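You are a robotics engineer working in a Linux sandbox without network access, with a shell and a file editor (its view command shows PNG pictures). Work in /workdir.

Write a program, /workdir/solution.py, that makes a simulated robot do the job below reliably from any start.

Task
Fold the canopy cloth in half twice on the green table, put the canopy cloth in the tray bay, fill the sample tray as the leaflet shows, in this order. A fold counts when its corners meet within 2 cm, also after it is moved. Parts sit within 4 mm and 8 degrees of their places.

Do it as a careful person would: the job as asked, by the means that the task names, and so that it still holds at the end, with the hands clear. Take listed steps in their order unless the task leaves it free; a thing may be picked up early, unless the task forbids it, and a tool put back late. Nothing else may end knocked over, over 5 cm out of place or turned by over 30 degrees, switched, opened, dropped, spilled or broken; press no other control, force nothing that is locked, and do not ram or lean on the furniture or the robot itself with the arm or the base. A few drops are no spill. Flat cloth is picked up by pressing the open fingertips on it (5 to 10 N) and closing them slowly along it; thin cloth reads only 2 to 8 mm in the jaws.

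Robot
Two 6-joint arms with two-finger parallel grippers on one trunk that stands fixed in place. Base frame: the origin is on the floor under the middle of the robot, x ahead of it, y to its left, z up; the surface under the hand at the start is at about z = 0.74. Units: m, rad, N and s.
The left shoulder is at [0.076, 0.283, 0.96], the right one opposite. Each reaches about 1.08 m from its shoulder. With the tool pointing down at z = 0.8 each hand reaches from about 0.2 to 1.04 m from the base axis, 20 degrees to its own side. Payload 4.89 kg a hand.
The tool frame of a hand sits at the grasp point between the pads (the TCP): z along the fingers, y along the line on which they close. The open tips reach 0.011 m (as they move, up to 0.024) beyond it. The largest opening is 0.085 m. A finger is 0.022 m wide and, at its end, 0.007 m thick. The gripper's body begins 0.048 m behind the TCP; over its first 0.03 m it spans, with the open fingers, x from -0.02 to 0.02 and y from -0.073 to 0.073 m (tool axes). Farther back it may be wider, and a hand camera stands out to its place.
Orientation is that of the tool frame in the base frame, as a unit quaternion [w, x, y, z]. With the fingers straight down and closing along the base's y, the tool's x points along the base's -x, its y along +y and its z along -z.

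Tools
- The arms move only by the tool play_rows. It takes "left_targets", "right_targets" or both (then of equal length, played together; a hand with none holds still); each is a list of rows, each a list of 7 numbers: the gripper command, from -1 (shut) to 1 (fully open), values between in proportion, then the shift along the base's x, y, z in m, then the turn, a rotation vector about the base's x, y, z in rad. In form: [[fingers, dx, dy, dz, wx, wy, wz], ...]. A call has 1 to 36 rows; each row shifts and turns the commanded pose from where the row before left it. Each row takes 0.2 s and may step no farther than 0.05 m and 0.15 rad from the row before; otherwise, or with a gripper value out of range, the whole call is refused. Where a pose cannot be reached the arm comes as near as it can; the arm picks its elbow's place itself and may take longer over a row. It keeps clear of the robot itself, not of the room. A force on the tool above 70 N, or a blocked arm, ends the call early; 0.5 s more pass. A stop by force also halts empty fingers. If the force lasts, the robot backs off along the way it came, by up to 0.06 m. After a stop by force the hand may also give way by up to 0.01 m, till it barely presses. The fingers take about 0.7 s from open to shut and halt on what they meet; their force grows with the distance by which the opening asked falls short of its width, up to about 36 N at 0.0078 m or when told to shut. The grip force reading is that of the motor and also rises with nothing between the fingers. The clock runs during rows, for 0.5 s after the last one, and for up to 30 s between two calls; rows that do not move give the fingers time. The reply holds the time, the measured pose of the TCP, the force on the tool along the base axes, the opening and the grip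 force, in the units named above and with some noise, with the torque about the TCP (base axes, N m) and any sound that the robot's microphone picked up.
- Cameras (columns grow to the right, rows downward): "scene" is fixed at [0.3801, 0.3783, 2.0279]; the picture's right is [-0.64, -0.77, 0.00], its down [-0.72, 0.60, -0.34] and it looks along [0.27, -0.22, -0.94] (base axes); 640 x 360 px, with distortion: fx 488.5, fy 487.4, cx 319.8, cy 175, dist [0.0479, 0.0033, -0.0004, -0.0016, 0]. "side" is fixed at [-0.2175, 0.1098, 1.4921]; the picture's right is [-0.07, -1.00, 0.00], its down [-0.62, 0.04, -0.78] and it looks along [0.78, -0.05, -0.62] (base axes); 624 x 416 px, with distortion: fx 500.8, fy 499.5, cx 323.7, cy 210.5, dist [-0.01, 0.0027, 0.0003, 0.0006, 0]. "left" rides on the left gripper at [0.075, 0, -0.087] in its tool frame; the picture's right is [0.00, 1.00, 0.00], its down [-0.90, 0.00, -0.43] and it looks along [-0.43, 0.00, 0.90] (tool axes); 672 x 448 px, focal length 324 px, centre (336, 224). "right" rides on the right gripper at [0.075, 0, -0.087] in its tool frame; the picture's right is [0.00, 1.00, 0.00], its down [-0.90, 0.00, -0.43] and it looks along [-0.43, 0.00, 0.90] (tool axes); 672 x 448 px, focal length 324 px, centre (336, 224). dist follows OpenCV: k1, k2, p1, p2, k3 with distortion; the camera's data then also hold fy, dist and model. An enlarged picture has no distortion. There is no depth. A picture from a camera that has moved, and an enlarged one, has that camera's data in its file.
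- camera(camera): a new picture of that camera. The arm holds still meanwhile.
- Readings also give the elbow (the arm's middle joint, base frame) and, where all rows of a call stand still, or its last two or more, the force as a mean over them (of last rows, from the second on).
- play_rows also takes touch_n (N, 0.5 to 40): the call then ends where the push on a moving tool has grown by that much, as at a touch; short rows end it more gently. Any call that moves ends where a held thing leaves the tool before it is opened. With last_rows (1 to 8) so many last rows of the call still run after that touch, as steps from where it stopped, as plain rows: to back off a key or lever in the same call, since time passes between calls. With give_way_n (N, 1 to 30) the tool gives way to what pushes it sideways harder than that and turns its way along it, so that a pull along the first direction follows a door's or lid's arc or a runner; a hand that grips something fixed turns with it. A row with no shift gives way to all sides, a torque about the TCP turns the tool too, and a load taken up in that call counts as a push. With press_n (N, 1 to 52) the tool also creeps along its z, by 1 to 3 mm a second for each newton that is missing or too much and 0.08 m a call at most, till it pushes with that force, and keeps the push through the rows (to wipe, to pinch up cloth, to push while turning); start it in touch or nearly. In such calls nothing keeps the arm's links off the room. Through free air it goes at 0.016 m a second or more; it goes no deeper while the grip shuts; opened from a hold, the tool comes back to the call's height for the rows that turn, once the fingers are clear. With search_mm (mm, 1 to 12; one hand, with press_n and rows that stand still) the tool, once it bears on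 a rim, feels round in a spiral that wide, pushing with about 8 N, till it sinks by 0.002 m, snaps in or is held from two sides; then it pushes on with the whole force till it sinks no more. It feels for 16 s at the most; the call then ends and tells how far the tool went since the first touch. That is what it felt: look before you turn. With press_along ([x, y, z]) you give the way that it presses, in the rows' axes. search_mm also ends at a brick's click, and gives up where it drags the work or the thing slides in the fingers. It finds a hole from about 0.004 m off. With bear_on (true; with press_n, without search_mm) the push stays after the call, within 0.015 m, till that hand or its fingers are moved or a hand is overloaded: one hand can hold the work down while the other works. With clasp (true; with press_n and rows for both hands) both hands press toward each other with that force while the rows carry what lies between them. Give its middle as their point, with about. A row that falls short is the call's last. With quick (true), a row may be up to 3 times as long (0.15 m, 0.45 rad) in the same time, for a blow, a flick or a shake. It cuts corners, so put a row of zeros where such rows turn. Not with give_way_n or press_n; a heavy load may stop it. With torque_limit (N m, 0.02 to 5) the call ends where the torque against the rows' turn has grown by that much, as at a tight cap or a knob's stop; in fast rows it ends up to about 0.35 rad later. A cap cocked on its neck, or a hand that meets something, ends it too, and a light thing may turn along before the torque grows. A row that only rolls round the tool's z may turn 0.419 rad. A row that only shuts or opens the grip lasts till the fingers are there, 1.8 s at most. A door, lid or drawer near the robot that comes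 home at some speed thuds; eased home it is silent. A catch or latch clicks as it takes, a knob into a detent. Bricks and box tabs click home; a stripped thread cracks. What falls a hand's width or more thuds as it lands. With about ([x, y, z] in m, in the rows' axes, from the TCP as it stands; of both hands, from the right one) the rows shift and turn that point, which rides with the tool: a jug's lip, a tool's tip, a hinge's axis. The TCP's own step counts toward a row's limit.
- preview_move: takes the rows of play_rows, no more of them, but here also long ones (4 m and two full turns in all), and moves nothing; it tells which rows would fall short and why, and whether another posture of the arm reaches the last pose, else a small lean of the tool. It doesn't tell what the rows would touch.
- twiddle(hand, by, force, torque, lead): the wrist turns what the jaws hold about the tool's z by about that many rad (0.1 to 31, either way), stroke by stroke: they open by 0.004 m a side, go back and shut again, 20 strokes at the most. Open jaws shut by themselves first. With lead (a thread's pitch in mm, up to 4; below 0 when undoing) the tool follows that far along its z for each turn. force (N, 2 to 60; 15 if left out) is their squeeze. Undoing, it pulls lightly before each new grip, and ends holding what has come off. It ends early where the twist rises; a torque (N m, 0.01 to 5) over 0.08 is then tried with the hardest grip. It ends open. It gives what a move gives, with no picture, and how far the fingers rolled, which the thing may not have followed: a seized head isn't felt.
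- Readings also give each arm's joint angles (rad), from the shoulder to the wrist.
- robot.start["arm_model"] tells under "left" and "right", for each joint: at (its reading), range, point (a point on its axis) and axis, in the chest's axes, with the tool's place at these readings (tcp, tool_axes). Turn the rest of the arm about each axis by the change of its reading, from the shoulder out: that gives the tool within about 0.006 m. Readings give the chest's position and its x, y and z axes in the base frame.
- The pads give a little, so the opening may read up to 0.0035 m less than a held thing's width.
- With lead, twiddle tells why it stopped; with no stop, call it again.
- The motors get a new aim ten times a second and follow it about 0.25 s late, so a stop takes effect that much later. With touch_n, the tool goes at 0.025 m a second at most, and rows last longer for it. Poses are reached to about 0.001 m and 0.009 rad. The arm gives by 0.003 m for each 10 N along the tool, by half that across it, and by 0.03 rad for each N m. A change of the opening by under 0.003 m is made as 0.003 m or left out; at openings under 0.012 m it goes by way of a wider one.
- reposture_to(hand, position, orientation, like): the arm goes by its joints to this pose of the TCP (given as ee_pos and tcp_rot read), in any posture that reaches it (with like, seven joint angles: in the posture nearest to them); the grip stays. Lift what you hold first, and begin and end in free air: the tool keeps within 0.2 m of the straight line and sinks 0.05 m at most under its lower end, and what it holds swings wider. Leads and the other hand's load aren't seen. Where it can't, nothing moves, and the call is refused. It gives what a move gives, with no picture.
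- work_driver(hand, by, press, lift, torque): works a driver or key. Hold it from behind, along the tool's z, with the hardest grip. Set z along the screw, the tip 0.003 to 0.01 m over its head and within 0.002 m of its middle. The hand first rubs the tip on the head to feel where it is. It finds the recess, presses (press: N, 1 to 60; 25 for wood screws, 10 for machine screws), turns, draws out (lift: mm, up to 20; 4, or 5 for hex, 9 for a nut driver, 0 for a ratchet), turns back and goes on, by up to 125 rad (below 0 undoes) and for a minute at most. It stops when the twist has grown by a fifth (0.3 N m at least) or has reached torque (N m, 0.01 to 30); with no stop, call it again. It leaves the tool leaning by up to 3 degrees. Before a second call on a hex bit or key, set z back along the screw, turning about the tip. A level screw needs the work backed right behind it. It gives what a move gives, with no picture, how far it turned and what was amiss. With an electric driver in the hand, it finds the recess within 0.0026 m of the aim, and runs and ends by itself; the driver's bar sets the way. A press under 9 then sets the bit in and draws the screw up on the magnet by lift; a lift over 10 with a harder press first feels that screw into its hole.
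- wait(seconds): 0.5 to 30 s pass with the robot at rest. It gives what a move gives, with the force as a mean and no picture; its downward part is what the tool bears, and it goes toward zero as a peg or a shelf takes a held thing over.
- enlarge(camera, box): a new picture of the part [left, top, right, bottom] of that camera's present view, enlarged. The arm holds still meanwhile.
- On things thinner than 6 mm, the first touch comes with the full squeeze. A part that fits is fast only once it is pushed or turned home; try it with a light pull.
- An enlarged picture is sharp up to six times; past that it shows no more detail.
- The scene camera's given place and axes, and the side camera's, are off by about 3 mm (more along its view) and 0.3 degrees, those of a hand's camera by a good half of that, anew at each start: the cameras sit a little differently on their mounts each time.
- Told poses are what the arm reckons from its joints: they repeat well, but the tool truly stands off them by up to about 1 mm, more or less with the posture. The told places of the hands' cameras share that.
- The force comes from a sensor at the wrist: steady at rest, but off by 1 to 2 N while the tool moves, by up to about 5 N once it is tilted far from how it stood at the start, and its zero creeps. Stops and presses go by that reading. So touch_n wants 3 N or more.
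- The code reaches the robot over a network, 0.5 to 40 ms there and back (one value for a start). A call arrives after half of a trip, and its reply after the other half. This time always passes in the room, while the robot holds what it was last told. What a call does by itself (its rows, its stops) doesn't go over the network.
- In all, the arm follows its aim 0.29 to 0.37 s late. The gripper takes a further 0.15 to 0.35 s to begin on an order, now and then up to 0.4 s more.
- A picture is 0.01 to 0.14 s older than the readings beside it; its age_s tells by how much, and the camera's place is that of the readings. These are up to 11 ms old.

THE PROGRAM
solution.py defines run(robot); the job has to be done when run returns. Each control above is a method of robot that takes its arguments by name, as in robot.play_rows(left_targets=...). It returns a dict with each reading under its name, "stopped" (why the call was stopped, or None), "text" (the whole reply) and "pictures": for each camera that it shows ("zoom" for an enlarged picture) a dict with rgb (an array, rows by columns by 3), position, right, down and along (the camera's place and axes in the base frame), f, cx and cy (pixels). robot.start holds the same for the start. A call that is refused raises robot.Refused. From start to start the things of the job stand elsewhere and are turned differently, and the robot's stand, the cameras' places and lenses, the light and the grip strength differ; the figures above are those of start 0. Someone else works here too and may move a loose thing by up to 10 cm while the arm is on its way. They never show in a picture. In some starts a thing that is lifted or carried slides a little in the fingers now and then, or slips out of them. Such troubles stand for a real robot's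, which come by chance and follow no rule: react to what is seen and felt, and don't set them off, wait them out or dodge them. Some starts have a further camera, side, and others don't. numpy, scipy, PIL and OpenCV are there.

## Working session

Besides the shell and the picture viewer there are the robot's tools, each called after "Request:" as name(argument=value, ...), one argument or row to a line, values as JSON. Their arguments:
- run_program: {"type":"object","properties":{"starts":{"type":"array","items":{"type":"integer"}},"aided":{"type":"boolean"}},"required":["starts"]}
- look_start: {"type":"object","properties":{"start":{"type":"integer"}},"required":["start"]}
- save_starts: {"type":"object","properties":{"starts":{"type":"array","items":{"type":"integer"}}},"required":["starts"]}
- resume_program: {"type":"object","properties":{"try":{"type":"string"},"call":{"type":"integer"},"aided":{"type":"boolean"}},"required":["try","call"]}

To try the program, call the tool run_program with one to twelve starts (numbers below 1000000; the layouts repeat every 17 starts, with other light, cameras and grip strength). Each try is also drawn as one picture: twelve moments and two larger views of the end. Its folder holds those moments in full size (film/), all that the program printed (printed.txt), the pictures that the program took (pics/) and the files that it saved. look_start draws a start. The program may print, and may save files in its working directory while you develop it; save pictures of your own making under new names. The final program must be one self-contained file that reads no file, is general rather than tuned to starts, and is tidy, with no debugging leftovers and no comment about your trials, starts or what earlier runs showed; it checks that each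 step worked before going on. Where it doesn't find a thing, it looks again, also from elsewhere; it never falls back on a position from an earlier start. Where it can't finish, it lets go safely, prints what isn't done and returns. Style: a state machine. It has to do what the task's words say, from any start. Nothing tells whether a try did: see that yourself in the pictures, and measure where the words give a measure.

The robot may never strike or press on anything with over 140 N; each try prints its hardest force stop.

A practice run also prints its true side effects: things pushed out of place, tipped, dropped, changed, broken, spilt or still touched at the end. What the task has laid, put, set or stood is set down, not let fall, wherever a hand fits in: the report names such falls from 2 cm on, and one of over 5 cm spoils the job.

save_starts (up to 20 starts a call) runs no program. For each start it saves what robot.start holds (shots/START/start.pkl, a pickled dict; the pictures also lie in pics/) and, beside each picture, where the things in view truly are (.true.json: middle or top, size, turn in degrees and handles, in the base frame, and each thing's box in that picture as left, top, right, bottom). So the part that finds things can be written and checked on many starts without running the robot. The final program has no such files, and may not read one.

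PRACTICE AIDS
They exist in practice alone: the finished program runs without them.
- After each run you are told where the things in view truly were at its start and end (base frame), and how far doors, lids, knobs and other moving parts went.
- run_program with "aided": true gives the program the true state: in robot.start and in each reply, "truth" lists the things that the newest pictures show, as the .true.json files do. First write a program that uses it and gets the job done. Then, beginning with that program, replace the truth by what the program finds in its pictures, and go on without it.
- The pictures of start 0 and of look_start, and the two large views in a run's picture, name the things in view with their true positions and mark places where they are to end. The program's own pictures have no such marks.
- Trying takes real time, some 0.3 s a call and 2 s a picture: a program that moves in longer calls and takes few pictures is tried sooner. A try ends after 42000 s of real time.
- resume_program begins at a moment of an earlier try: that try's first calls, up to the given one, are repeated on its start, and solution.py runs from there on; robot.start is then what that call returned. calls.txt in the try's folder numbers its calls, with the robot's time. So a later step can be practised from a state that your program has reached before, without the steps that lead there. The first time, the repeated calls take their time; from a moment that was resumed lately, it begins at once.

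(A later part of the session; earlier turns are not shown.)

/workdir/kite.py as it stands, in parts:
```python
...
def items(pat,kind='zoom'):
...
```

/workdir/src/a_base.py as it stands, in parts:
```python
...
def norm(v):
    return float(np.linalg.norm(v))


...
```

Request:
run_program(
  starts=[990,991,992,993,994,995,996,997,998,999,1000,1001],
)

```text
start 990: the program ran to its end; ended at 773 s after 479 calls; force stops 0; side effects: none; picture: runs/069_start990/film.png
truly, at the start (base frame, m): canopy cloth middle [0.858, 0.253, 0.755], its own corners [[0.74, 0.301, 0.741], [0.836, 0.264, 0.741], [0.899, 0.257, 0.741], [0.844, 0.281, 0.77]], 27% lying open; green table top [0.94, 0.16, 0.74], turned -90.0 degrees; tray bay top [0.914, -0.065, 0.745], turned -90.0 degrees; red sample handle middle [0.857, -0.322, 0.779], turned -37.0 degrees; black sample handle middle [1.063, -0.157, 0.779], turned 148.0 degrees; blue sample handle middle [0.742, -0.381, 0.779], turned 125.0 degrees; yellow sample handle middle [0.929, -0.382, 0.779], turned -118.0 degrees; black sample runner middle [0.982, -0.219, 0.762], turned 32.0 degrees; white sample runner middle [0.779, -0.315, 0.762], turned -169.0 degrees; brown sample knob middle [0.716, -0.232, 0.759], turned -177.0 degrees; pink sample knob middle [0.665, -0.333, 0.759], turned 16.0 degrees; brown sample ferrule middle [1.042, -0.29, 0.767], turned -124.0 degrees; gold sample ferrule middle [0.769, -0.25, 0.767], turned 169.0 degrees; silver sample finial middle [0.663, -0.227, 0.755], turned 139.0 degrees; teal sample finial middle [0.928, -0.304, 0.755], turned -151.0 degrees; sample tray middle [0.822, -0.065, 0.752], turned -90.0 degrees
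truly, at the end (base frame, m): canopy cloth middle [0.918, -0.058, 0.749], its own corners [[0.845, 0.0, 0.747], [0.851, 0.004, 0.746], [0.842, 0.006, 0.751], [0.844, 0.003, 0.749]], 26% lying open; green table top [0.94, 0.16, 0.74], turned -90.0 degrees; tray bay top [0.914, -0.065, 0.745], turned -90.0 degrees; red sample handle middle [0.8, 0.01, 0.784], turned -180.0 degrees; black sample handle middle [0.799, -0.04, 0.784], turned -180.0 degrees; blue sample handle middle [0.8, -0.091, 0.784], turned -180.0 degrees; yellow sample handle middle [0.799, -0.14, 0.784], turned 180.0 degrees; black sample runner middle [0.741, 0.01, 0.767], turned 90.0 degrees; white sample runner middle [0.741, -0.14, 0.767], turned -135.0 degrees; brown sample knob middle [0.741, -0.041, 0.764], turned -169.0 degrees; pink sample knob middle [0.741, -0.091, 0.764], turned 33.0 degrees; brown sample ferrule middle [0.681, 0.01, 0.772], turned 136.0 degrees; gold sample ferrule middle [0.68, -0.141, 0.772], turned 147.0 degrees; silver sample finial middle [0.68, -0.04, 0.76], turned 149.0 degrees; teal sample finial middle [0.681, -0.089, 0.76], turned -122.0 degrees
All steps are done.

start 991: the program ran to its end; ended at 1600 s after 844 calls; force stops 0; side effects: none; picture: runs/069_start991/film.png
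truly, at the start (base frame, m): canopy cloth middle [0.959, 0.318, 0.757], its own corners [[0.966, 0.44, 0.755], [0.948, 0.347, 0.74], [0.988, 0.199, 0.741], [1.022, 0.279, 0.741]], 25% lying open; green table top [0.919, 0.226, 0.74], turned -135.0 degrees; tray bay top [0.742, 0.086, 0.745], turned -135.0 degrees; red sample handle middle [0.66, -0.118, 0.779], turned -19.0 degrees; black sample handle middle [0.615, -0.228, 0.779], turned -118.0 degrees; blue sample handle middle [0.512, -0.061, 0.779], turned 170.0 degrees; yellow sample handle middle [0.813, -0.202, 0.779], turned 166.0 degrees; black sample runner middle [0.685, -0.054, 0.762], turned -63.0 degrees; white sample runner middle [0.337, 0.037, 0.762], turned 76.0 degrees; brown sample knob middle [0.436, 0.164, 0.759], turned 157.0 degrees; pink sample knob middle [0.475, 0.019, 0.759], turned -177.0 degrees; brown sample ferrule middle [0.77, -0.122, 0.767], turned 119.0 degrees; gold sample ferrule middle [0.62, -0.052, 0.767], turned 113.0 degrees; silver sample finial middle [0.557, 0.025, 0.755], turned -83.0 degrees; teal sample finial middle [0.543, 0.08, 0.755], turned -37.0 degrees; sample tray middle [0.677, 0.151, 0.752], turned -135.0 degrees
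truly, at the end (base frame, m): canopy cloth middle [0.744, 0.089, 0.75], its own corners [[0.734, 0.179, 0.748], [0.745, 0.182, 0.753], [0.744, 0.188, 0.748], [0.743, 0.185, 0.746]], 25% lying open; green table top [0.919, 0.226, 0.74], turned -135.0 degrees; tray bay top [0.742, 0.086, 0.745], turned -135.0 degrees; red sample handle middle [0.714, 0.22, 0.784], turned 135.0 degrees; black sample handle middle [0.677, 0.185, 0.784], turned 136.0 degrees; blue sample handle middle [0.642, 0.15, 0.784], turned 134.0 degrees; yellow sample handle middle [0.606, 0.114, 0.784], turned 134.0 degrees; black sample runner middle [0.671, 0.262, 0.767], turned -83.0 degrees; white sample runner middle [0.565, 0.155, 0.767], turned 43.0 degrees; brown sample knob middle [0.637, 0.226, 0.764], turned 153.0 degrees; pink sample knob middle [0.602, 0.191, 0.764], turned -159.0 degrees; brown sample ferrule middle [0.629, 0.305, 0.772], turned 86.0 degrees; gold sample ferrule middle [0.523, 0.198, 0.772], turned -144.0 degrees; silver sample finial middle [0.594, 0.268, 0.76], turned -52.0 degrees; teal sample finial middle [0.559, 0.234, 0.76], turned -35.0 degrees
All steps are done.

start 992: the program ran to its end; ended at 859 s after 512 calls; force stops 0; side effects: none; picture: runs/069_start992/film.png
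truly, at the start (base frame, m): canopy cloth middle [0.784, 0.128, 0.756], its own corners [[0.689, 0.23, 0.755], [0.759, 0.154, 0.741], [0.863, 0.104, 0.741], [0.861, 0.183, 0.741]], 30% lying open; green table top [0.94, 0.06, 0.74], turned -90.0 degrees; tray bay top [0.914, -0.165, 0.745], turned -90.0 degrees; red sample handle middle [0.823, -0.316, 0.779], turned 77.0 degrees; black sample handle middle [0.977, -0.372, 0.779], turned 117.0 degrees; blue sample handle middle [1.109, -0.384, 0.779], turned 71.0 degrees; yellow sample handle middle [0.832, -0.481, 0.779], turned 143.0 degrees; black sample runner middle [0.872, -0.379, 0.762], turned -173.0 degrees; white sample runner middle [0.627, -0.341, 0.762], turned 176.0 degrees; brown sample knob middle [0.725, -0.351, 0.759], turned 71.0 degrees; pink sample knob middle [1.009, -0.44, 0.759], turned 51.0 degrees; brown sample ferrule middle [0.643, -0.446, 0.767], turned 158.0 degrees; gold sample ferrule middle [0.763, -0.453, 0.767], turned -124.0 degrees; silver sample finial middle [0.788, -0.394, 0.755], turned 73.0 degrees; teal sample finial middle [1.04, -0.327, 0.755], turned -17.0 degrees; sample tray middle [0.822, -0.165, 0.752], turned -90.0 degrees
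truly, at the end (base frame, m): canopy cloth middle [0.911, -0.153, 0.751], its own corners [[0.835, -0.106, 0.753], [0.839, -0.098, 0.75], [0.837, -0.098, 0.746], [0.841, -0.095, 0.75]], 24% lying open; green table top [0.94, 0.06, 0.74], turned -90.0 degrees; tray bay top [0.914, -0.165, 0.745], turned -90.0 degrees; red sample handle middle [0.799, -0.09, 0.784], turned -180.0 degrees; black sample handle middle [0.798, -0.14, 0.784], turned 179.0 degrees; blue sample handle middle [0.799, -0.191, 0.784], turned -179.0 degrees; yellow sample handle middle [0.799, -0.241, 0.784], turned -180.0 degrees; black sample runner middle [0.74, -0.089, 0.767], turned -132.0 degrees; white sample runner middle [0.74, -0.241, 0.767], turned -133.0 degrees; brown sample knob middle [0.74, -0.14, 0.764], turned 92.0 degrees; pink sample knob middle [0.74, -0.19, 0.764], turned 44.0 degrees; brown sample ferrule middle [0.681, -0.089, 0.772], turned 145.0 degrees; gold sample ferrule middle [0.681, -0.24, 0.772], turned -146.0 degrees; silver sample finial middle [0.68, -0.141, 0.76], turned 100.0 degrees; teal sample finial middle [0.681, -0.19, 0.76], turned -44.0 degrees
All steps are done.

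start 993: the program ran to its end; ended at 1377 s after 845 calls; force stops 0; side effects: none; picture: runs/069_start993/film.png
truly, at the start (base frame, m): canopy cloth middle [0.867, 0.306, 0.755], its own corners [[0.902, 0.443, 0.752], [0.865, 0.335, 0.741], [0.891, 0.23, 0.741], [0.977, 0.305, 0.741]], 32% lying open; green table top [0.919, 0.156, 0.74], turned -135.0 degrees; tray bay top [0.742, 0.015, 0.745], turned -135.0 degrees; red sample handle middle [0.583, -0.14, 0.779], turned 33.0 degrees; black sample handle middle [0.636, -0.096, 0.779], turned -8.0 degrees; blue sample handle middle [0.667, -0.209, 0.779], turned 162.0 degrees; yellow sample handle middle [0.746, -0.257, 0.779], turned 125.0 degrees; black sample runner middle [0.532, -0.21, 0.762], turned 45.0 degrees; white sample runner middle [0.423, 0.084, 0.762], turned 35.0 degrees; brown sample knob middle [0.376, 0.043, 0.759], turned 165.0 degrees; pink sample knob middle [0.449, -0.109, 0.759], turned -178.0 degrees; brown sample ferrule middle [0.528, -0.104, 0.767], turned -115.0 degrees; gold sample ferrule middle [0.548, -0.023, 0.767], turned 74.0 degrees; silver sample finial middle [0.387, -0.033, 0.755], turned 16.0 degrees; teal sample finial middle [0.505, 0.055, 0.755], turned -88.0 degrees; sample tray middle [0.677, 0.08, 0.752], turned -135.0 degrees
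truly, at the end (base frame, m): canopy cloth middle [0.745, 0.02, 0.75], its own corners [[0.747, 0.113, 0.746], [0.735, 0.118, 0.746], [0.74, 0.115, 0.755], [0.736, 0.108, 0.753]], 25% lying open; green table top [0.919, 0.156, 0.74], turned -135.0 degrees; tray bay top [0.742, 0.015, 0.745], turned -135.0 degrees; red sample handle middle [0.714, 0.149, 0.784], turned 135.0 degrees; black sample handle middle [0.677, 0.114, 0.784], turned 135.0 degrees; blue sample handle middle [0.641, 0.078, 0.784], turned 136.0 degrees; yellow sample handle middle [0.607, 0.042, 0.784], turned 135.0 degrees; black sample runner middle [0.672, 0.191, 0.767], turned 48.0 degrees; white sample runner middle [0.565, 0.085, 0.767], turned -45.0 degrees; brown sample knob middle [0.635, 0.155, 0.764], turned 113.0 degrees; pink sample knob middle [0.6, 0.12, 0.764], turned 152.0 degrees; brown sample ferrule middle [0.629, 0.234, 0.772], turned -57.0 degrees; gold sample ferrule middle [0.523, 0.127, 0.772], turned 80.0 degrees; silver sample finial middle [0.594, 0.197, 0.76], turned 57.0 degrees; teal sample finial middle [0.51, 0.069, 0.755], turned -95.0 degrees; sample tray middle [0.676, 0.08, 0.752], turned -135.0 degrees
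Stopped, as the teal finial and the parts after it are not in the tray. Not done: set the teal finial in its socket.

start 994: the program ran to its end; ended at 951 s after 545 calls; force stops 0; side effects: none; picture: runs/069_start994/film.png
truly, at the start (base frame, m): canopy cloth middle [0.855, 0.336, 0.754], its own corners [[0.868, 0.47, 0.755], [0.853, 0.372, 0.741], [0.878, 0.284, 0.741], [0.919, 0.327, 0.755]], 29% lying open; green table top [0.919, 0.156, 0.74], turned -135.0 degrees; tray bay top [0.742, 0.015, 0.745], turned -135.0 degrees; red sample handle middle [0.655, -0.324, 0.779], turned 114.0 degrees; black sample handle middle [0.508, -0.145, 0.779], turned -13.0 degrees; blue sample handle middle [0.468, -0.042, 0.779], turned 61.0 degrees; yellow sample handle middle [0.598, -0.061, 0.779], turned 39.0 degrees; black sample runner middle [0.548, 0.004, 0.762], turned -20.0 degrees; white sample runner middle [0.448, 0.106, 0.762], turned -155.0 degrees; brown sample knob middle [0.417, 0.032, 0.759], turned 147.0 degrees; pink sample knob middle [0.638, -0.147, 0.759], turned -177.0 degrees; brown sample ferrule middle [0.351, 0.026, 0.767], turned -139.0 degrees; gold sample ferrule middle [0.4, -0.088, 0.767], turned 138.0 degrees; silver sample finial middle [0.43, -0.128, 0.755], turned -17.0 degrees; teal sample finial middle [0.56, -0.109, 0.755], turned 6.0 degrees; sample tray middle [0.677, 0.08, 0.752], turned -135.0 degrees
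truly, at the end (base frame, m): canopy cloth middle [0.736, 0.012, 0.749], its own corners [[0.652, 0.006, 0.746], [0.641, 0.015, 0.751], [0.656, 0.039, 0.753], [0.639, 0.024, 0.748]], 25% lying open; green table top [0.919, 0.156, 0.74], turned -135.0 degrees; tray bay top [0.742, 0.015, 0.745], turned -135.0 degrees; red sample handle middle [0.712, 0.15, 0.784], turned 135.0 degrees; black sample handle middle [0.678, 0.113, 0.784], turned 134.0 degrees; blue sample handle middle [0.643, 0.079, 0.784], turned 136.0 degrees; yellow sample handle middle [0.608, 0.043, 0.784], turned 134.0 degrees; black sample runner middle [0.672, 0.191, 0.767], turned -45.0 degrees; white sample runner middle [0.566, 0.084, 0.767], turned -179.0 degrees; brown sample knob middle [0.638, 0.155, 0.764], turned 154.0 degrees; pink sample knob middle [0.6, 0.12, 0.764], turned -138.0 degrees; brown sample ferrule middle [0.629, 0.234, 0.772], turned 79.0 degrees; gold sample ferrule middle [0.523, 0.127, 0.772], turned 41.0 degrees; silver sample finial middle [0.594, 0.198, 0.76], turned 27.0 degrees; teal sample finial middle [0.559, 0.163, 0.76], turned 21.0 degrees; sample tray middle [0.677, 0.08, 0.752], turned -135.0 degrees
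All steps are done.

start 995: the program ran to its end; ended at 2100 s after 1082 calls; force stops 0; side effects: none; picture: runs/069_start995/film.png
truly, at the start (base frame, m): canopy cloth middle [0.917, 0.247, 0.755], its own corners [[0.877, 0.364, 0.755], [0.899, 0.278, 0.741], [0.953, 0.126, 0.741], [1.012, 0.238, 0.741]], 29% lying open; green table top [0.919, 0.156, 0.74], turned -135.0 degrees; tray bay top [0.742, 0.015, 0.745], turned -135.0 degrees; red sample handle middle [0.675, -0.166, 0.779], turned -134.0 degrees; black sample handle middle [0.786, -0.304, 0.779], turned -126.0 degrees; blue sample handle middle [0.548, -0.143, 0.779], turned 45.0 degrees; yellow sample handle middle [0.682, -0.312, 0.779], turned 18.0 degrees; black sample runner middle [0.515, -0.036, 0.762], turned -27.0 degrees; white sample runner middle [0.473, -0.081, 0.762], turned -171.0 degrees; brown sample knob middle [0.417, -0.028, 0.759], turned 170.0 degrees; pink sample knob middle [0.48, 0.009, 0.759], turned -156.0 degrees; brown sample ferrule middle [0.4, 0.069, 0.767], turned -177.0 degrees; gold sample ferrule middle [0.569, -0.007, 0.767], turned -11.0 degrees; silver sample finial middle [0.603, -0.234, 0.755], turned -169.0 degrees; teal sample finial middle [0.566, -0.085, 0.755], turned -45.0 degrees; sample tray middle [0.677, 0.08, 0.752], turned -135.0 degrees
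truly, at the end (base frame, m): canopy cloth middle [0.744, 0.029, 0.75], its own corners [[0.726, 0.118, 0.751], [0.739, 0.124, 0.756], [0.734, 0.125, 0.756], [0.734, 0.119, 0.752]], 26% lying open; green table top [0.919, 0.156, 0.74], turned -135.0 degrees; tray bay top [0.742, 0.015, 0.745], turned -135.0 degrees; red sample handle middle [0.713, 0.151, 0.784], turned 135.0 degrees; black sample handle middle [0.678, 0.114, 0.784], turned 134.0 degrees; blue sample handle middle [0.643, 0.079, 0.784], turned 136.0 degrees; yellow sample handle middle [0.608, 0.044, 0.784], turned 134.0 degrees; black sample runner middle [0.672, 0.19, 0.767], turned -45.0 degrees; white sample runner middle [0.566, 0.086, 0.767], turned -178.0 degrees; brown sample knob middle [0.637, 0.155, 0.764], turned -177.0 degrees; pink sample knob middle [0.602, 0.121, 0.764], turned -146.0 degrees; brown sample ferrule middle [0.63, 0.233, 0.772], turned 41.0 degrees; gold sample ferrule middle [0.524, 0.128, 0.772], turned -32.0 degrees; silver sample finial middle [0.594, 0.199, 0.76], turned -112.0 degrees; teal sample finial middle [0.559, 0.164, 0.76], turned -24.0 degrees; sample tray middle [0.677, 0.08, 0.752], turned -135.0 degrees
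All steps are done.

start 996: the program ran to its end; ended at 1079 s after 608 calls; force stops 0; side effects: none; picture: runs/069_start996/film.png
truly, at the start (base frame, m): canopy cloth middle [0.903, 0.193, 0.753], its own corners [[0.789, 0.271, 0.752], [0.871, 0.213, 0.741], [0.988, 0.176, 0.741], [1.012, 0.239, 0.741]], 32% lying open; green table top [0.94, 0.11, 0.74], turned -90.0 degrees; tray bay top [0.914, -0.115, 0.745], turned -90.0 degrees; red sample handle middle [0.819, -0.395, 0.779], turned 138.0 degrees; black sample handle middle [0.967, -0.445, 0.779], turned -94.0 degrees; blue sample handle middle [0.989, -0.307, 0.779], turned -140.0 degrees; yellow sample handle middle [1.104, -0.302, 0.779], turned 36.0 degrees; black sample runner middle [0.731, -0.279, 0.762], turned 95.0 degrees; white sample runner middle [0.615, -0.287, 0.762], turned 84.0 degrees; brown sample knob middle [0.692, -0.428, 0.759], turned -9.0 degrees; pink sample knob middle [0.906, -0.38, 0.759], turned 137.0 degrees; brown sample ferrule middle [0.907, -0.274, 0.767], turned 55.0 degrees; gold sample ferrule middle [0.759, -0.42, 0.767], turned -65.0 degrees; silver sample finial middle [0.702, -0.372, 0.755], turned -88.0 degrees; teal sample finial middle [0.638, -0.379, 0.755], turned -31.0 degrees
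truly, at the end (base frame, m): canopy cloth middle [0.909, -0.12, 0.748], its own corners [[0.844, -0.187, 0.753], [0.842, -0.184, 0.753], [0.836, -0.185, 0.746], [0.837, -0.186, 0.748]], 26% lying open; green table top [0.94, 0.11, 0.74], turned -90.0 degrees; tray bay top [0.914, -0.115, 0.745], turned -90.0 degrees; red sample handle middle [0.797, -0.04, 0.784], turned -179.0 degrees; black sample handle middle [0.799, -0.089, 0.784], turned 179.0 degrees; blue sample handle middle [0.797, -0.139, 0.784], turned -179.0 degrees; yellow sample handle middle [0.799, -0.191, 0.784], turned -179.0 degrees; black sample runner middle [0.74, -0.04, 0.767], turned 137.0 degrees; white sample runner middle [0.741, -0.19, 0.767], turned 134.0 degrees; brown sample knob middle [0.739, -0.091, 0.764], turned 10.0 degrees; pink sample knob middle [0.738, -0.141, 0.764], turned 145.0 degrees; brown sample ferrule middle [0.68, -0.04, 0.772], turned 19.0 degrees; gold sample ferrule middle [0.68, -0.19, 0.772], turned -80.0 degrees; silver sample finial middle [0.679, -0.09, 0.76], turned -68.0 degrees; teal sample finial middle [0.68, -0.139, 0.76], turned -10.0 degrees
All steps are done.

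start 997: the program ran to its end; ended at 1061 s after 597 calls; force stops 0; side effects: none; picture: runs/069_start997/film.png
truly, at the start (base frame, m): canopy cloth middle [0.814, 0.281, 0.756], its own corners [[0.703, 0.323, 0.755], [0.779, 0.283, 0.741], [0.927, 0.242, 0.741], [0.862, 0.366, 0.741]], 29% lying open; green table top [0.94, 0.16, 0.74], turned -90.0 degrees; tray bay top [0.914, -0.065, 0.745], turned -90.0 degrees; red sample handle middle [0.827, -0.284, 0.779], turned -22.0 degrees; black sample handle middle [0.846, -0.395, 0.779], turned -105.0 degrees; blue sample handle middle [1.041, -0.317, 0.779], turned 147.0 degrees; yellow sample handle middle [0.737, -0.295, 0.779], turned 110.0 degrees; black sample runner middle [0.651, -0.222, 0.762], turned -122.0 degrees; white sample runner middle [0.69, -0.395, 0.762], turned -133.0 degrees; brown sample knob middle [0.743, -0.212, 0.759], turned 147.0 degrees; pink sample knob middle [0.763, -0.362, 0.759], turned 59.0 degrees; brown sample ferrule middle [1.084, -0.158, 0.767], turned 42.0 degrees; gold sample ferrule middle [0.89, -0.323, 0.767], turned 150.0 degrees; silver sample finial middle [0.972, -0.262, 0.755], turned 139.0 degrees; teal sample finial middle [0.947, -0.322, 0.755], turned -58.0 degrees; sample tray middle [0.822, -0.065, 0.752], turned -90.0 degrees
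truly, at the end (base frame, m): canopy cloth middle [0.916, -0.055, 0.749], its own corners [[0.836, -0.006, 0.752], [0.847, 0.004, 0.752], [0.844, 0.006, 0.746], [0.839, 0.001, 0.754]], 26% lying open; green table top [0.94, 0.16, 0.74], turned -90.0 degrees; tray bay top [0.914, -0.065, 0.745], turned -90.0 degrees; red sample handle middle [0.8, 0.009, 0.784], turned -179.0 degrees; black sample handle middle [0.798, -0.04, 0.784], turned 179.0 degrees; blue sample handle middle [0.798, -0.09, 0.784], turned 180.0 degrees; yellow sample handle middle [0.799, -0.141, 0.784], turned -179.0 degrees; black sample runner middle [0.74, 0.011, 0.767], turned -87.0 degrees; white sample runner middle [0.741, -0.141, 0.767], turned -87.0 degrees; brown sample knob middle [0.74, -0.04, 0.764], turned 156.0 degrees; pink sample knob middle [0.741, -0.091, 0.764], turned 79.0 degrees; brown sample ferrule middle [0.68, 0.009, 0.772], turned 108.0 degrees; gold sample ferrule middle [0.68, -0.14, 0.772], turned 123.0 degrees; silver sample finial middle [0.679, -0.04, 0.76], turned 146.0 degrees; teal sample finial middle [0.68, -0.091, 0.76], turned -33.0 degrees
All steps are done.

start 998: the program ran to its end; ended at 1653 s after 890 calls; force stops 0; side effects: none; picture: runs/069_start998/film.png
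truly, at the start (base frame, m): canopy cloth middle [0.837, 0.172, 0.753], its own corners [[0.78, 0.297, 0.753], [0.806, 0.197, 0.741], [0.887, 0.073, 0.741], [0.869, 0.187, 0.765]], 31% lying open; green table top [0.94, 0.06, 0.74], turned -90.0 degrees; tray bay top [0.914, -0.165, 0.745], turned -90.0 degrees; red sample handle middle [0.79, -0.483, 0.779], turned -53.0 degrees; black sample handle middle [0.905, -0.315, 0.779], turned -157.0 degrees; blue sample handle middle [1.102, -0.349, 0.779], turned -49.0 degrees; yellow sample handle middle [0.97, -0.39, 0.779], turned 118.0 degrees; black sample runner middle [0.792, -0.375, 0.762], turned -39.0 degrees; white sample runner middle [0.615, -0.352, 0.762], turned 117.0 degrees; brown sample knob middle [0.929, -0.466, 0.759], turned -140.0 degrees; pink sample knob middle [0.881, -0.391, 0.759], turned 56.0 degrees; brown sample ferrule middle [0.694, -0.347, 0.767], turned 80.0 degrees; gold sample ferrule middle [0.675, -0.397, 0.767], turned -44.0 degrees; silver sample finial middle [0.851, -0.504, 0.755], turned 174.0 degrees; teal sample finial middle [0.695, -0.439, 0.755], turned 96.0 degrees
truly, at the end (base frame, m): canopy cloth middle [0.913, -0.16, 0.75], its own corners [[0.847, -0.093, 0.749], [0.843, -0.097, 0.751], [0.841, -0.101, 0.746], [0.841, -0.1, 0.747]], 25% lying open; green table top [0.94, 0.06, 0.74], turned -90.0 degrees; tray bay top [0.912, -0.166, 0.745], turned -90.0 degrees; red sample handle middle [0.798, -0.092, 0.784], turned -179.0 degrees; black sample handle middle [0.798, -0.141, 0.784], turned -179.0 degrees; blue sample handle middle [0.797, -0.19, 0.784], turned 180.0 degrees; yellow sample handle middle [0.796, -0.242, 0.784], turned -180.0 degrees;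 black sample runner middle [0.738, -0.091, 0.767], turned -46.0 degrees; white sample runner middle [0.738, -0.241, 0.767], turned 137.0 degrees; brown sample knob middle [0.74, -0.14, 0.764], turned -113.0 degrees; pink sample knob middle [0.738, -0.191, 0.764], turned 71.0 degrees; brown sample ferrule middle [0.678, -0.09, 0.772], turned 57.0 degrees; gold sample ferrule middle [0.679, -0.24, 0.772], turned -56.0 degrees; silver sample finial middle [0.679, -0.14, 0.76], turned -158.0 degrees; teal sample finial middle [0.678, -0.19, 0.76], turned 125.0 degrees
All steps are done.

start 999: the program ran to its end; ended at 2698 s after 1378 calls; force stops 0; side effects: none; picture: runs/069_start999/film.png
truly, at the start (base frame, m): canopy cloth middle [0.786, 0.164, 0.755], its own corners [[0.693, 0.246, 0.75], [0.749, 0.184, 0.741], [0.86, 0.074, 0.741], [0.874, 0.23, 0.741]], 30% lying open; green table top [0.94, 0.11, 0.74], turned -90.0 degrees; tray bay top [0.914, -0.115, 0.745], turned -90.0 degrees; red sample handle middle [1.101, -0.28, 0.779], turned 7.0 degrees; black sample handle middle [0.761, -0.376, 0.779], turned -84.0 degrees; blue sample handle middle [0.839, -0.284, 0.779], turned -156.0 degrees; yellow sample handle middle [0.946, -0.316, 0.779], turned 156.0 degrees; black sample runner middle [0.92, -0.416, 0.762], turned 129.0 degrees; white sample runner middle [0.64, -0.269, 0.762], turned 38.0 degrees; brown sample knob middle [0.647, -0.419, 0.759], turned 22.0 degrees; pink sample knob middle [1.031, -0.316, 0.759], turned 139.0 degrees; brown sample ferrule middle [0.866, -0.45, 0.767], turned -27.0 degrees; gold sample ferrule middle [0.767, -0.454, 0.767], turned 173.0 degrees; silver sample finial middle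 [0.703, -0.287, 0.755], turned 145.0 degrees; teal sample finial middle [0.848, -0.367, 0.755], turned 15.0 degrees; sample tray middle [0.822, -0.115, 0.752], turned -90.0 degrees
truly, at the end (base frame, m): canopy cloth middle [0.912, -0.125, 0.751], its own corners [[0.843, -0.187, 0.749], [0.834, -0.176, 0.75], [0.833, -0.178, 0.752], [0.842, -0.182, 0.754]], 25% lying open; green table top [0.94, 0.11, 0.74], turned -90.0 degrees; tray bay top [0.914, -0.115, 0.745], turned -90.0 degrees; red sample handle middle [0.798, -0.04, 0.784], turned -179.0 degrees; black sample handle middle [0.798, -0.089, 0.784], turned -179.0 degrees; blue sample handle middle [0.799, -0.139, 0.784], turned -180.0 degrees; yellow sample handle middle [0.798, -0.189, 0.784], turned -179.0 degrees; black sample runner middle [0.741, -0.039, 0.767], turned -176.0 degrees; white sample runner middle [0.741, -0.19, 0.767], turned 89.0 degrees; brown sample knob middle [0.739, -0.09, 0.764], turned 52.0 degrees; pink sample knob middle [0.739, -0.139, 0.764], turned 121.0 degrees; brown sample ferrule middle [0.68, -0.039, 0.772], turned -54.0 degrees; gold sample ferrule middle [0.681, -0.189, 0.772], turned 169.0 degrees; silver sample finial middle [0.68, -0.09, 0.76], turned 158.0 degrees; teal sample finial middle [0.68, -0.139, 0.76], turned 37.0 degrees
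All steps are done.

start 1000: the program ran to its end; ended at 966 s after 560 calls; force stops 0; side effects: none; picture: runs/069_start1000/film.png
truly, at the start (base frame, m): canopy cloth middle [0.855, 0.323, 0.757], its own corners [[0.837, 0.448, 0.749], [0.862, 0.363, 0.741], [0.87, 0.272, 0.74], [0.867, 0.35, 0.76]], 27% lying open; green table top [0.919, 0.156, 0.74], turned -135.0 degrees; tray bay top [0.742, 0.015, 0.745], turned -135.0 degrees; red sample handle middle [0.693, -0.318, 0.779], turned -78.0 degrees; black sample handle middle [0.533, -0.115, 0.779], turned 53.0 degrees; blue sample handle middle [0.562, -0.016, 0.779], turned 55.0 degrees; yellow sample handle middle [0.758, -0.183, 0.779], turned -113.0 degrees; black sample runner middle [0.356, -0.057, 0.762], turned -93.0 degrees; white sample runner middle [0.473, 0.028, 0.762], turned -132.0 degrees; brown sample knob middle [0.565, -0.179, 0.759], turned 141.0 degrees; pink sample knob middle [0.453, -0.035, 0.759], turned 64.0 degrees; brown sample ferrule middle [0.75, -0.262, 0.767], turned 175.0 degrees; gold sample ferrule middle [0.354, 0.02, 0.767], turned -73.0 degrees; silver sample finial middle [0.663, -0.162, 0.755], turned -125.0 degrees; teal sample finial middle [0.427, 0.073, 0.755], turned -88.0 degrees; sample tray middle [0.677, 0.08, 0.752], turned -135.0 degrees
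truly, at the end (base frame, m): canopy cloth middle [0.743, 0.022, 0.748], its own corners [[0.745, 0.115, 0.752], [0.745, 0.113, 0.751], [0.741, 0.118, 0.753], [0.742, 0.121, 0.746]], 26% lying open; green table top [0.919, 0.156, 0.74], turned -135.0 degrees; tray bay top [0.742, 0.015, 0.745], turned -135.0 degrees; red sample handle middle [0.713, 0.15, 0.784], turned 135.0 degrees; black sample handle middle [0.678, 0.115, 0.784], turned 136.0 degrees; blue sample handle middle [0.643, 0.079, 0.784], turned 135.0 degrees; yellow sample handle middle [0.607, 0.044, 0.784], turned 134.0 degrees; black sample runner middle [0.672, 0.192, 0.767], turned -138.0 degrees; white sample runner middle [0.566, 0.086, 0.767], turned -134.0 degrees; brown sample knob middle [0.638, 0.156, 0.764], turned 176.0 degrees; pink sample knob middle [0.602, 0.121, 0.764], turned 78.0 degrees; brown sample ferrule middle [0.629, 0.234, 0.772], turned 76.0 degrees; gold sample ferrule middle [0.524, 0.128, 0.772], turned 174.0 degrees; silver sample finial middle [0.595, 0.198, 0.76], turned -75.0 degrees; teal sample finial middle [0.559, 0.163, 0.76], turned -97.0 degrees; sample tray middle [0.677, 0.08, 0.752], turned -135.0 degrees
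All steps are done.

start 1001: the program ran to its end; ended at 771 s after 468 calls; force stops 0; side effects: none; picture: runs/069_start1001/film.png
truly, at the start (base frame, m): canopy cloth middle [0.837, 0.354, 0.76], its own corners [[0.84, 0.465, 0.755], [0.86, 0.366, 0.741], [0.891, 0.291, 0.744], [0.873, 0.397, 0.771]], 17% lying open; green table top [0.919, 0.156, 0.74], turned -135.0 degrees; tray bay top [0.742, 0.015, 0.745], turned -135.0 degrees; red sample handle middle [0.562, -0.26, 0.779], turned -8.0 degrees; black sample handle middle [0.729, -0.251, 0.779], turned 138.0 degrees; blue sample handle middle [0.509, -0.033, 0.779], turned 98.0 degrees; yellow sample handle middle [0.821, -0.337, 0.779], turned -158.0 degrees; black sample runner middle [0.402, -0.025, 0.762], turned -162.0 degrees; white sample runner middle [0.469, 0.029, 0.762], turned 113.0 degrees; brown sample knob middle [0.42, 0.082, 0.759], turned 86.0 degrees; pink sample knob middle [0.696, -0.186, 0.759], turned 170.0 degrees; brown sample ferrule middle [0.562, -0.128, 0.767], turned 15.0 degrees; gold sample ferrule middle [0.428, -0.067, 0.767], turned -150.0 degrees; silver sample finial middle [0.371, -0.068, 0.755], turned 48.0 degrees; teal sample finial middle [0.636, -0.136, 0.755], turned 127.0 degrees; sample tray middle [0.677, 0.08, 0.752], turned -135.0 degrees
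truly, at the end (base frame, m): canopy cloth middle [0.75, 0.023, 0.751], its own corners [[0.745, 0.112, 0.747], [0.746, 0.11, 0.749], [0.738, 0.114, 0.746], [0.742, 0.112, 0.747]], 24% lying open; green table top [0.919, 0.156, 0.74], turned -135.0 degrees; tray bay top [0.742, 0.015, 0.745], turned -135.0 degrees; red sample handle middle [0.715, 0.15, 0.784], turned 134.0 degrees; black sample handle middle [0.679, 0.114, 0.784], turned 135.0 degrees; blue sample handle middle [0.643, 0.078, 0.784], turned 135.0 degrees; yellow sample handle middle [0.608, 0.044, 0.784], turned 135.0 degrees; black sample runner middle [0.672, 0.192, 0.767], turned 176.0 degrees; white sample runner middle [0.567, 0.085, 0.767], turned 89.0 degrees; brown sample knob middle [0.639, 0.156, 0.764], turned 90.0 degrees; pink sample knob middle [0.603, 0.121, 0.764], turned -147.0 degrees; brown sample ferrule middle [0.631, 0.234, 0.772], turned -101.0 degrees; gold sample ferrule middle [0.524, 0.128, 0.772], turned 119.0 degrees; silver sample finial middle [0.595, 0.199, 0.76], turned 78.0 degrees; teal sample finial middle [0.56, 0.163, 0.76], turned 150.0 degrees; sample tray middle [0.678, 0.08, 0.752], turned -135.0 degrees
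All steps are done.
```

```bash
cd /workdir; cat > res69.py <<'EOF'
import numpy as np, itertools
R={990:[[0.845,0.0,0.747],[0.851,0.004,0.746],[0.842,0.006,0.751],[0.844,0.003,0.749]],
991:[[0.734,0.179,0.748],[0.745,0.182,0.753],[0.744,0.188,0.748],[0.743,0.185,0.746]],
992:[[0.835,-0.106,0.753],[0.839,-0.098,0.75],[0.837,-0.098,0.746],[0.841,-0.095,0.75]],
993:[[0.747,0.113,0.746],[0.735,0.118,0.746],[0.74,0.115,0.755],[0.736,0.108,0.753]],
994:[[0.652,0.006,0.746],[0.641,0.015,0.751],[0.656,0.039,0.753],[0.639,0.024,0.748]],
995:[[0.726,0.118,0.751],[0.739,0.124,0.756],[0.734,0.125,0.756],[0.734,0.119,0.752]],
996:[[0.844,-0.187,0.753],[0.842,-0.184,0.753],[0.836,-0.185,0.746],[0.837,-0.186,0.748]],
997:[[0.836,-0.006,0.752],[0.847,0.004,0.752],[0.844,0.006,0.746],[0.839,0.001,0.754]],
998:[[0.847,-0.093,0.749],[0.843,-0.097,0.751],[0.841,-0.101,0.746],[0.841,-0.1,0.747]],
999:[[0.843,-0.187,0.749],[0.834,-0.176,0.75],[0.833,-0.178,0.752],[0.842,-0.182,0.754]],
1000:[[0.745,0.115,0.752],[0.745,0.113,0.751],[0.741,0.118,0.753],[0.742,0.121,0.746]],
1001:[[0.745,0.112,0.747],[0.746,0.11,0.749],[0.738,0.114,0.746],[0.742,0.112,0.747]]}
if __name__=='__main__':
  for k,c in R.items():
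    c=np.array(c);print(k,round(1000*max(np.linalg.norm(a-b) for a,b in itertools.combinations(c,2)),1),'xy',round(1000*max(np.linalg.norm((a-b)[:2]) for a,b in itertools.combinations(c,2)),1))
EOF
python res69.py; cat h64.py s64.py; ls runs/069_start993; wc -l runs/069_start993/calls.txt; tail -5 runs/069_start993/calls.txt | cut -c1-300
```

```text
990 10.5 xy 9.2
991 13.5 xy 13.5
992 12.9 xy 12.5
993 14.0 xy 13.0
994 34.0 xy 33.2
995 15.2 xy 14.3
996 10.8 xy 8.2
997 15.6 xy 14.9
998 10.4 xy 10.0
999 14.2 xy 14.2
1000 9.9 xy 8.5
1001 9.4 xy 8.9
# history of a clean run from its pictures: H(run) -> list of dict(t,kind,view,sheet,...)
import glob,json,re,sys,os,cv2,pickle,numpy as np
g={};exec(''.join(open('/workdir/src/'+f).read() for f in 'a_base.py b_scene.py c_sheet.py'.split()),g)
def frames(n):
    l=n%17
    if l in(2,10,13): o,y=(.94,.11),-90
    elif l in(4,11): o,y=(.94,.16),-90
    elif l in(6,12): o,y=(.94,.06),-90
    else: o,y=(.919,.156),-135
    F=g['Frame']([*o,.74],np.radians(y));T=g['Tray']();T.frame=g['Frame']([.225,-.118,0],0);return F,T
def pics(run):
    fs=sorted([f for f in glob.glob(run+'/pics/*.png') if not os.path.basename(f).startswith('000')],key=lambda f:int(os.path.basename(f).split('_')[0]))
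    calls=[l.split() for l in open(run+'/calls.txt')];calls=[(int(c[0]),float(c[1])) for c in calls if c[3] in('camera','enlarge')]
    return [(f,*c) for f,c in zip(fs,calls)],len(fs),len(calls)
def view(f,F):
    d=json.load(open(f[:-3]+'json'));d['rgb']=cv2.imread(f)[...,::-1].copy();return g['View'](d,F)
def H(run):
    n=int(run.split('start')[1]);F,T=frames(n);out=[]
    for f,c,t in pics(run)[0]:
        d=json.load(open(f[:-3]+'json'));e=F.from_base(d['position'])
        r=dict(f=f,call=c,t=t,eye=e,kind='-');out.append(r)
        if 'zoom' not in f or abs(d['f']-506.2)>2: continue
        v=view(f,F);place=v.ground(np.array([336.,224.]));s=g['Sheet'](v,place,.28,T)
        if not s.found: r['kind']='none';continue
        S=.28;m=s.middle;bay=T.block().beside(m)<0
        r['kind']='bay' if bay and s.measures(S/2,S/2,.03) else 'flat' if s.open else 'strip' if s.measures(S,S/2,.018) and e[2]<.5 else 'edge' if e[2]<.55 and s.outline[:,1].min()<-.341 else 'pack' if s.measures(S/2,S/2,.025) and e[2]<.4 else 'x'
        r.update(blunt=[s.bluntness(k)*1000 for k in range(4)],sides=s.sides()*1000,area=s.area/S**2,corners=s.corners(),place=place)
    return out
if __name__=='__main__':
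    for run in sorted(glob.glob(sys.argv[1])):
        h=H(run);pickle.dump(h,open('tmp/h_'+os.path.basename(run)+'.pkl','wb'));print(run,pics(run)[1:])
import pickle,glob,sys,numpy as np
for p in sorted(glob.glob('tmp/h_%s*.pkl'%sys.argv[1])):
    h=[r for r in pickle.load(open(p,'rb')) if r['kind']!='-'];s='';last=None
    for r in h:
        k=r['kind']
        if k in('strip','pack','bay'): s+=(' \n   %d '%r['t'] if k=='strip' else ' ')+k[0].upper()+'('+','.join('%.0f'%b if k=='strip' else '%.1f'%b for b in (r['blunt'][2:] if k=='pack' else r['blunt'][:2] if k=='bay' else r['blunt']))+')'+('[%d-%d]'%(r['sides'].min(),r['sides'].max()) if k!='strip' else '')
        else: s+=k[0]
    print(p[-7:-4],s)
calls.txt
film
film.png
pics
printed.txt
solution.py
845 runs/069_start993/calls.txt
841 1370.7 s play_rows
842 1370.7 s camera
843 1372.9 s play_rows
844 1372.9 s camera
845 1377.0 s play_rows
```

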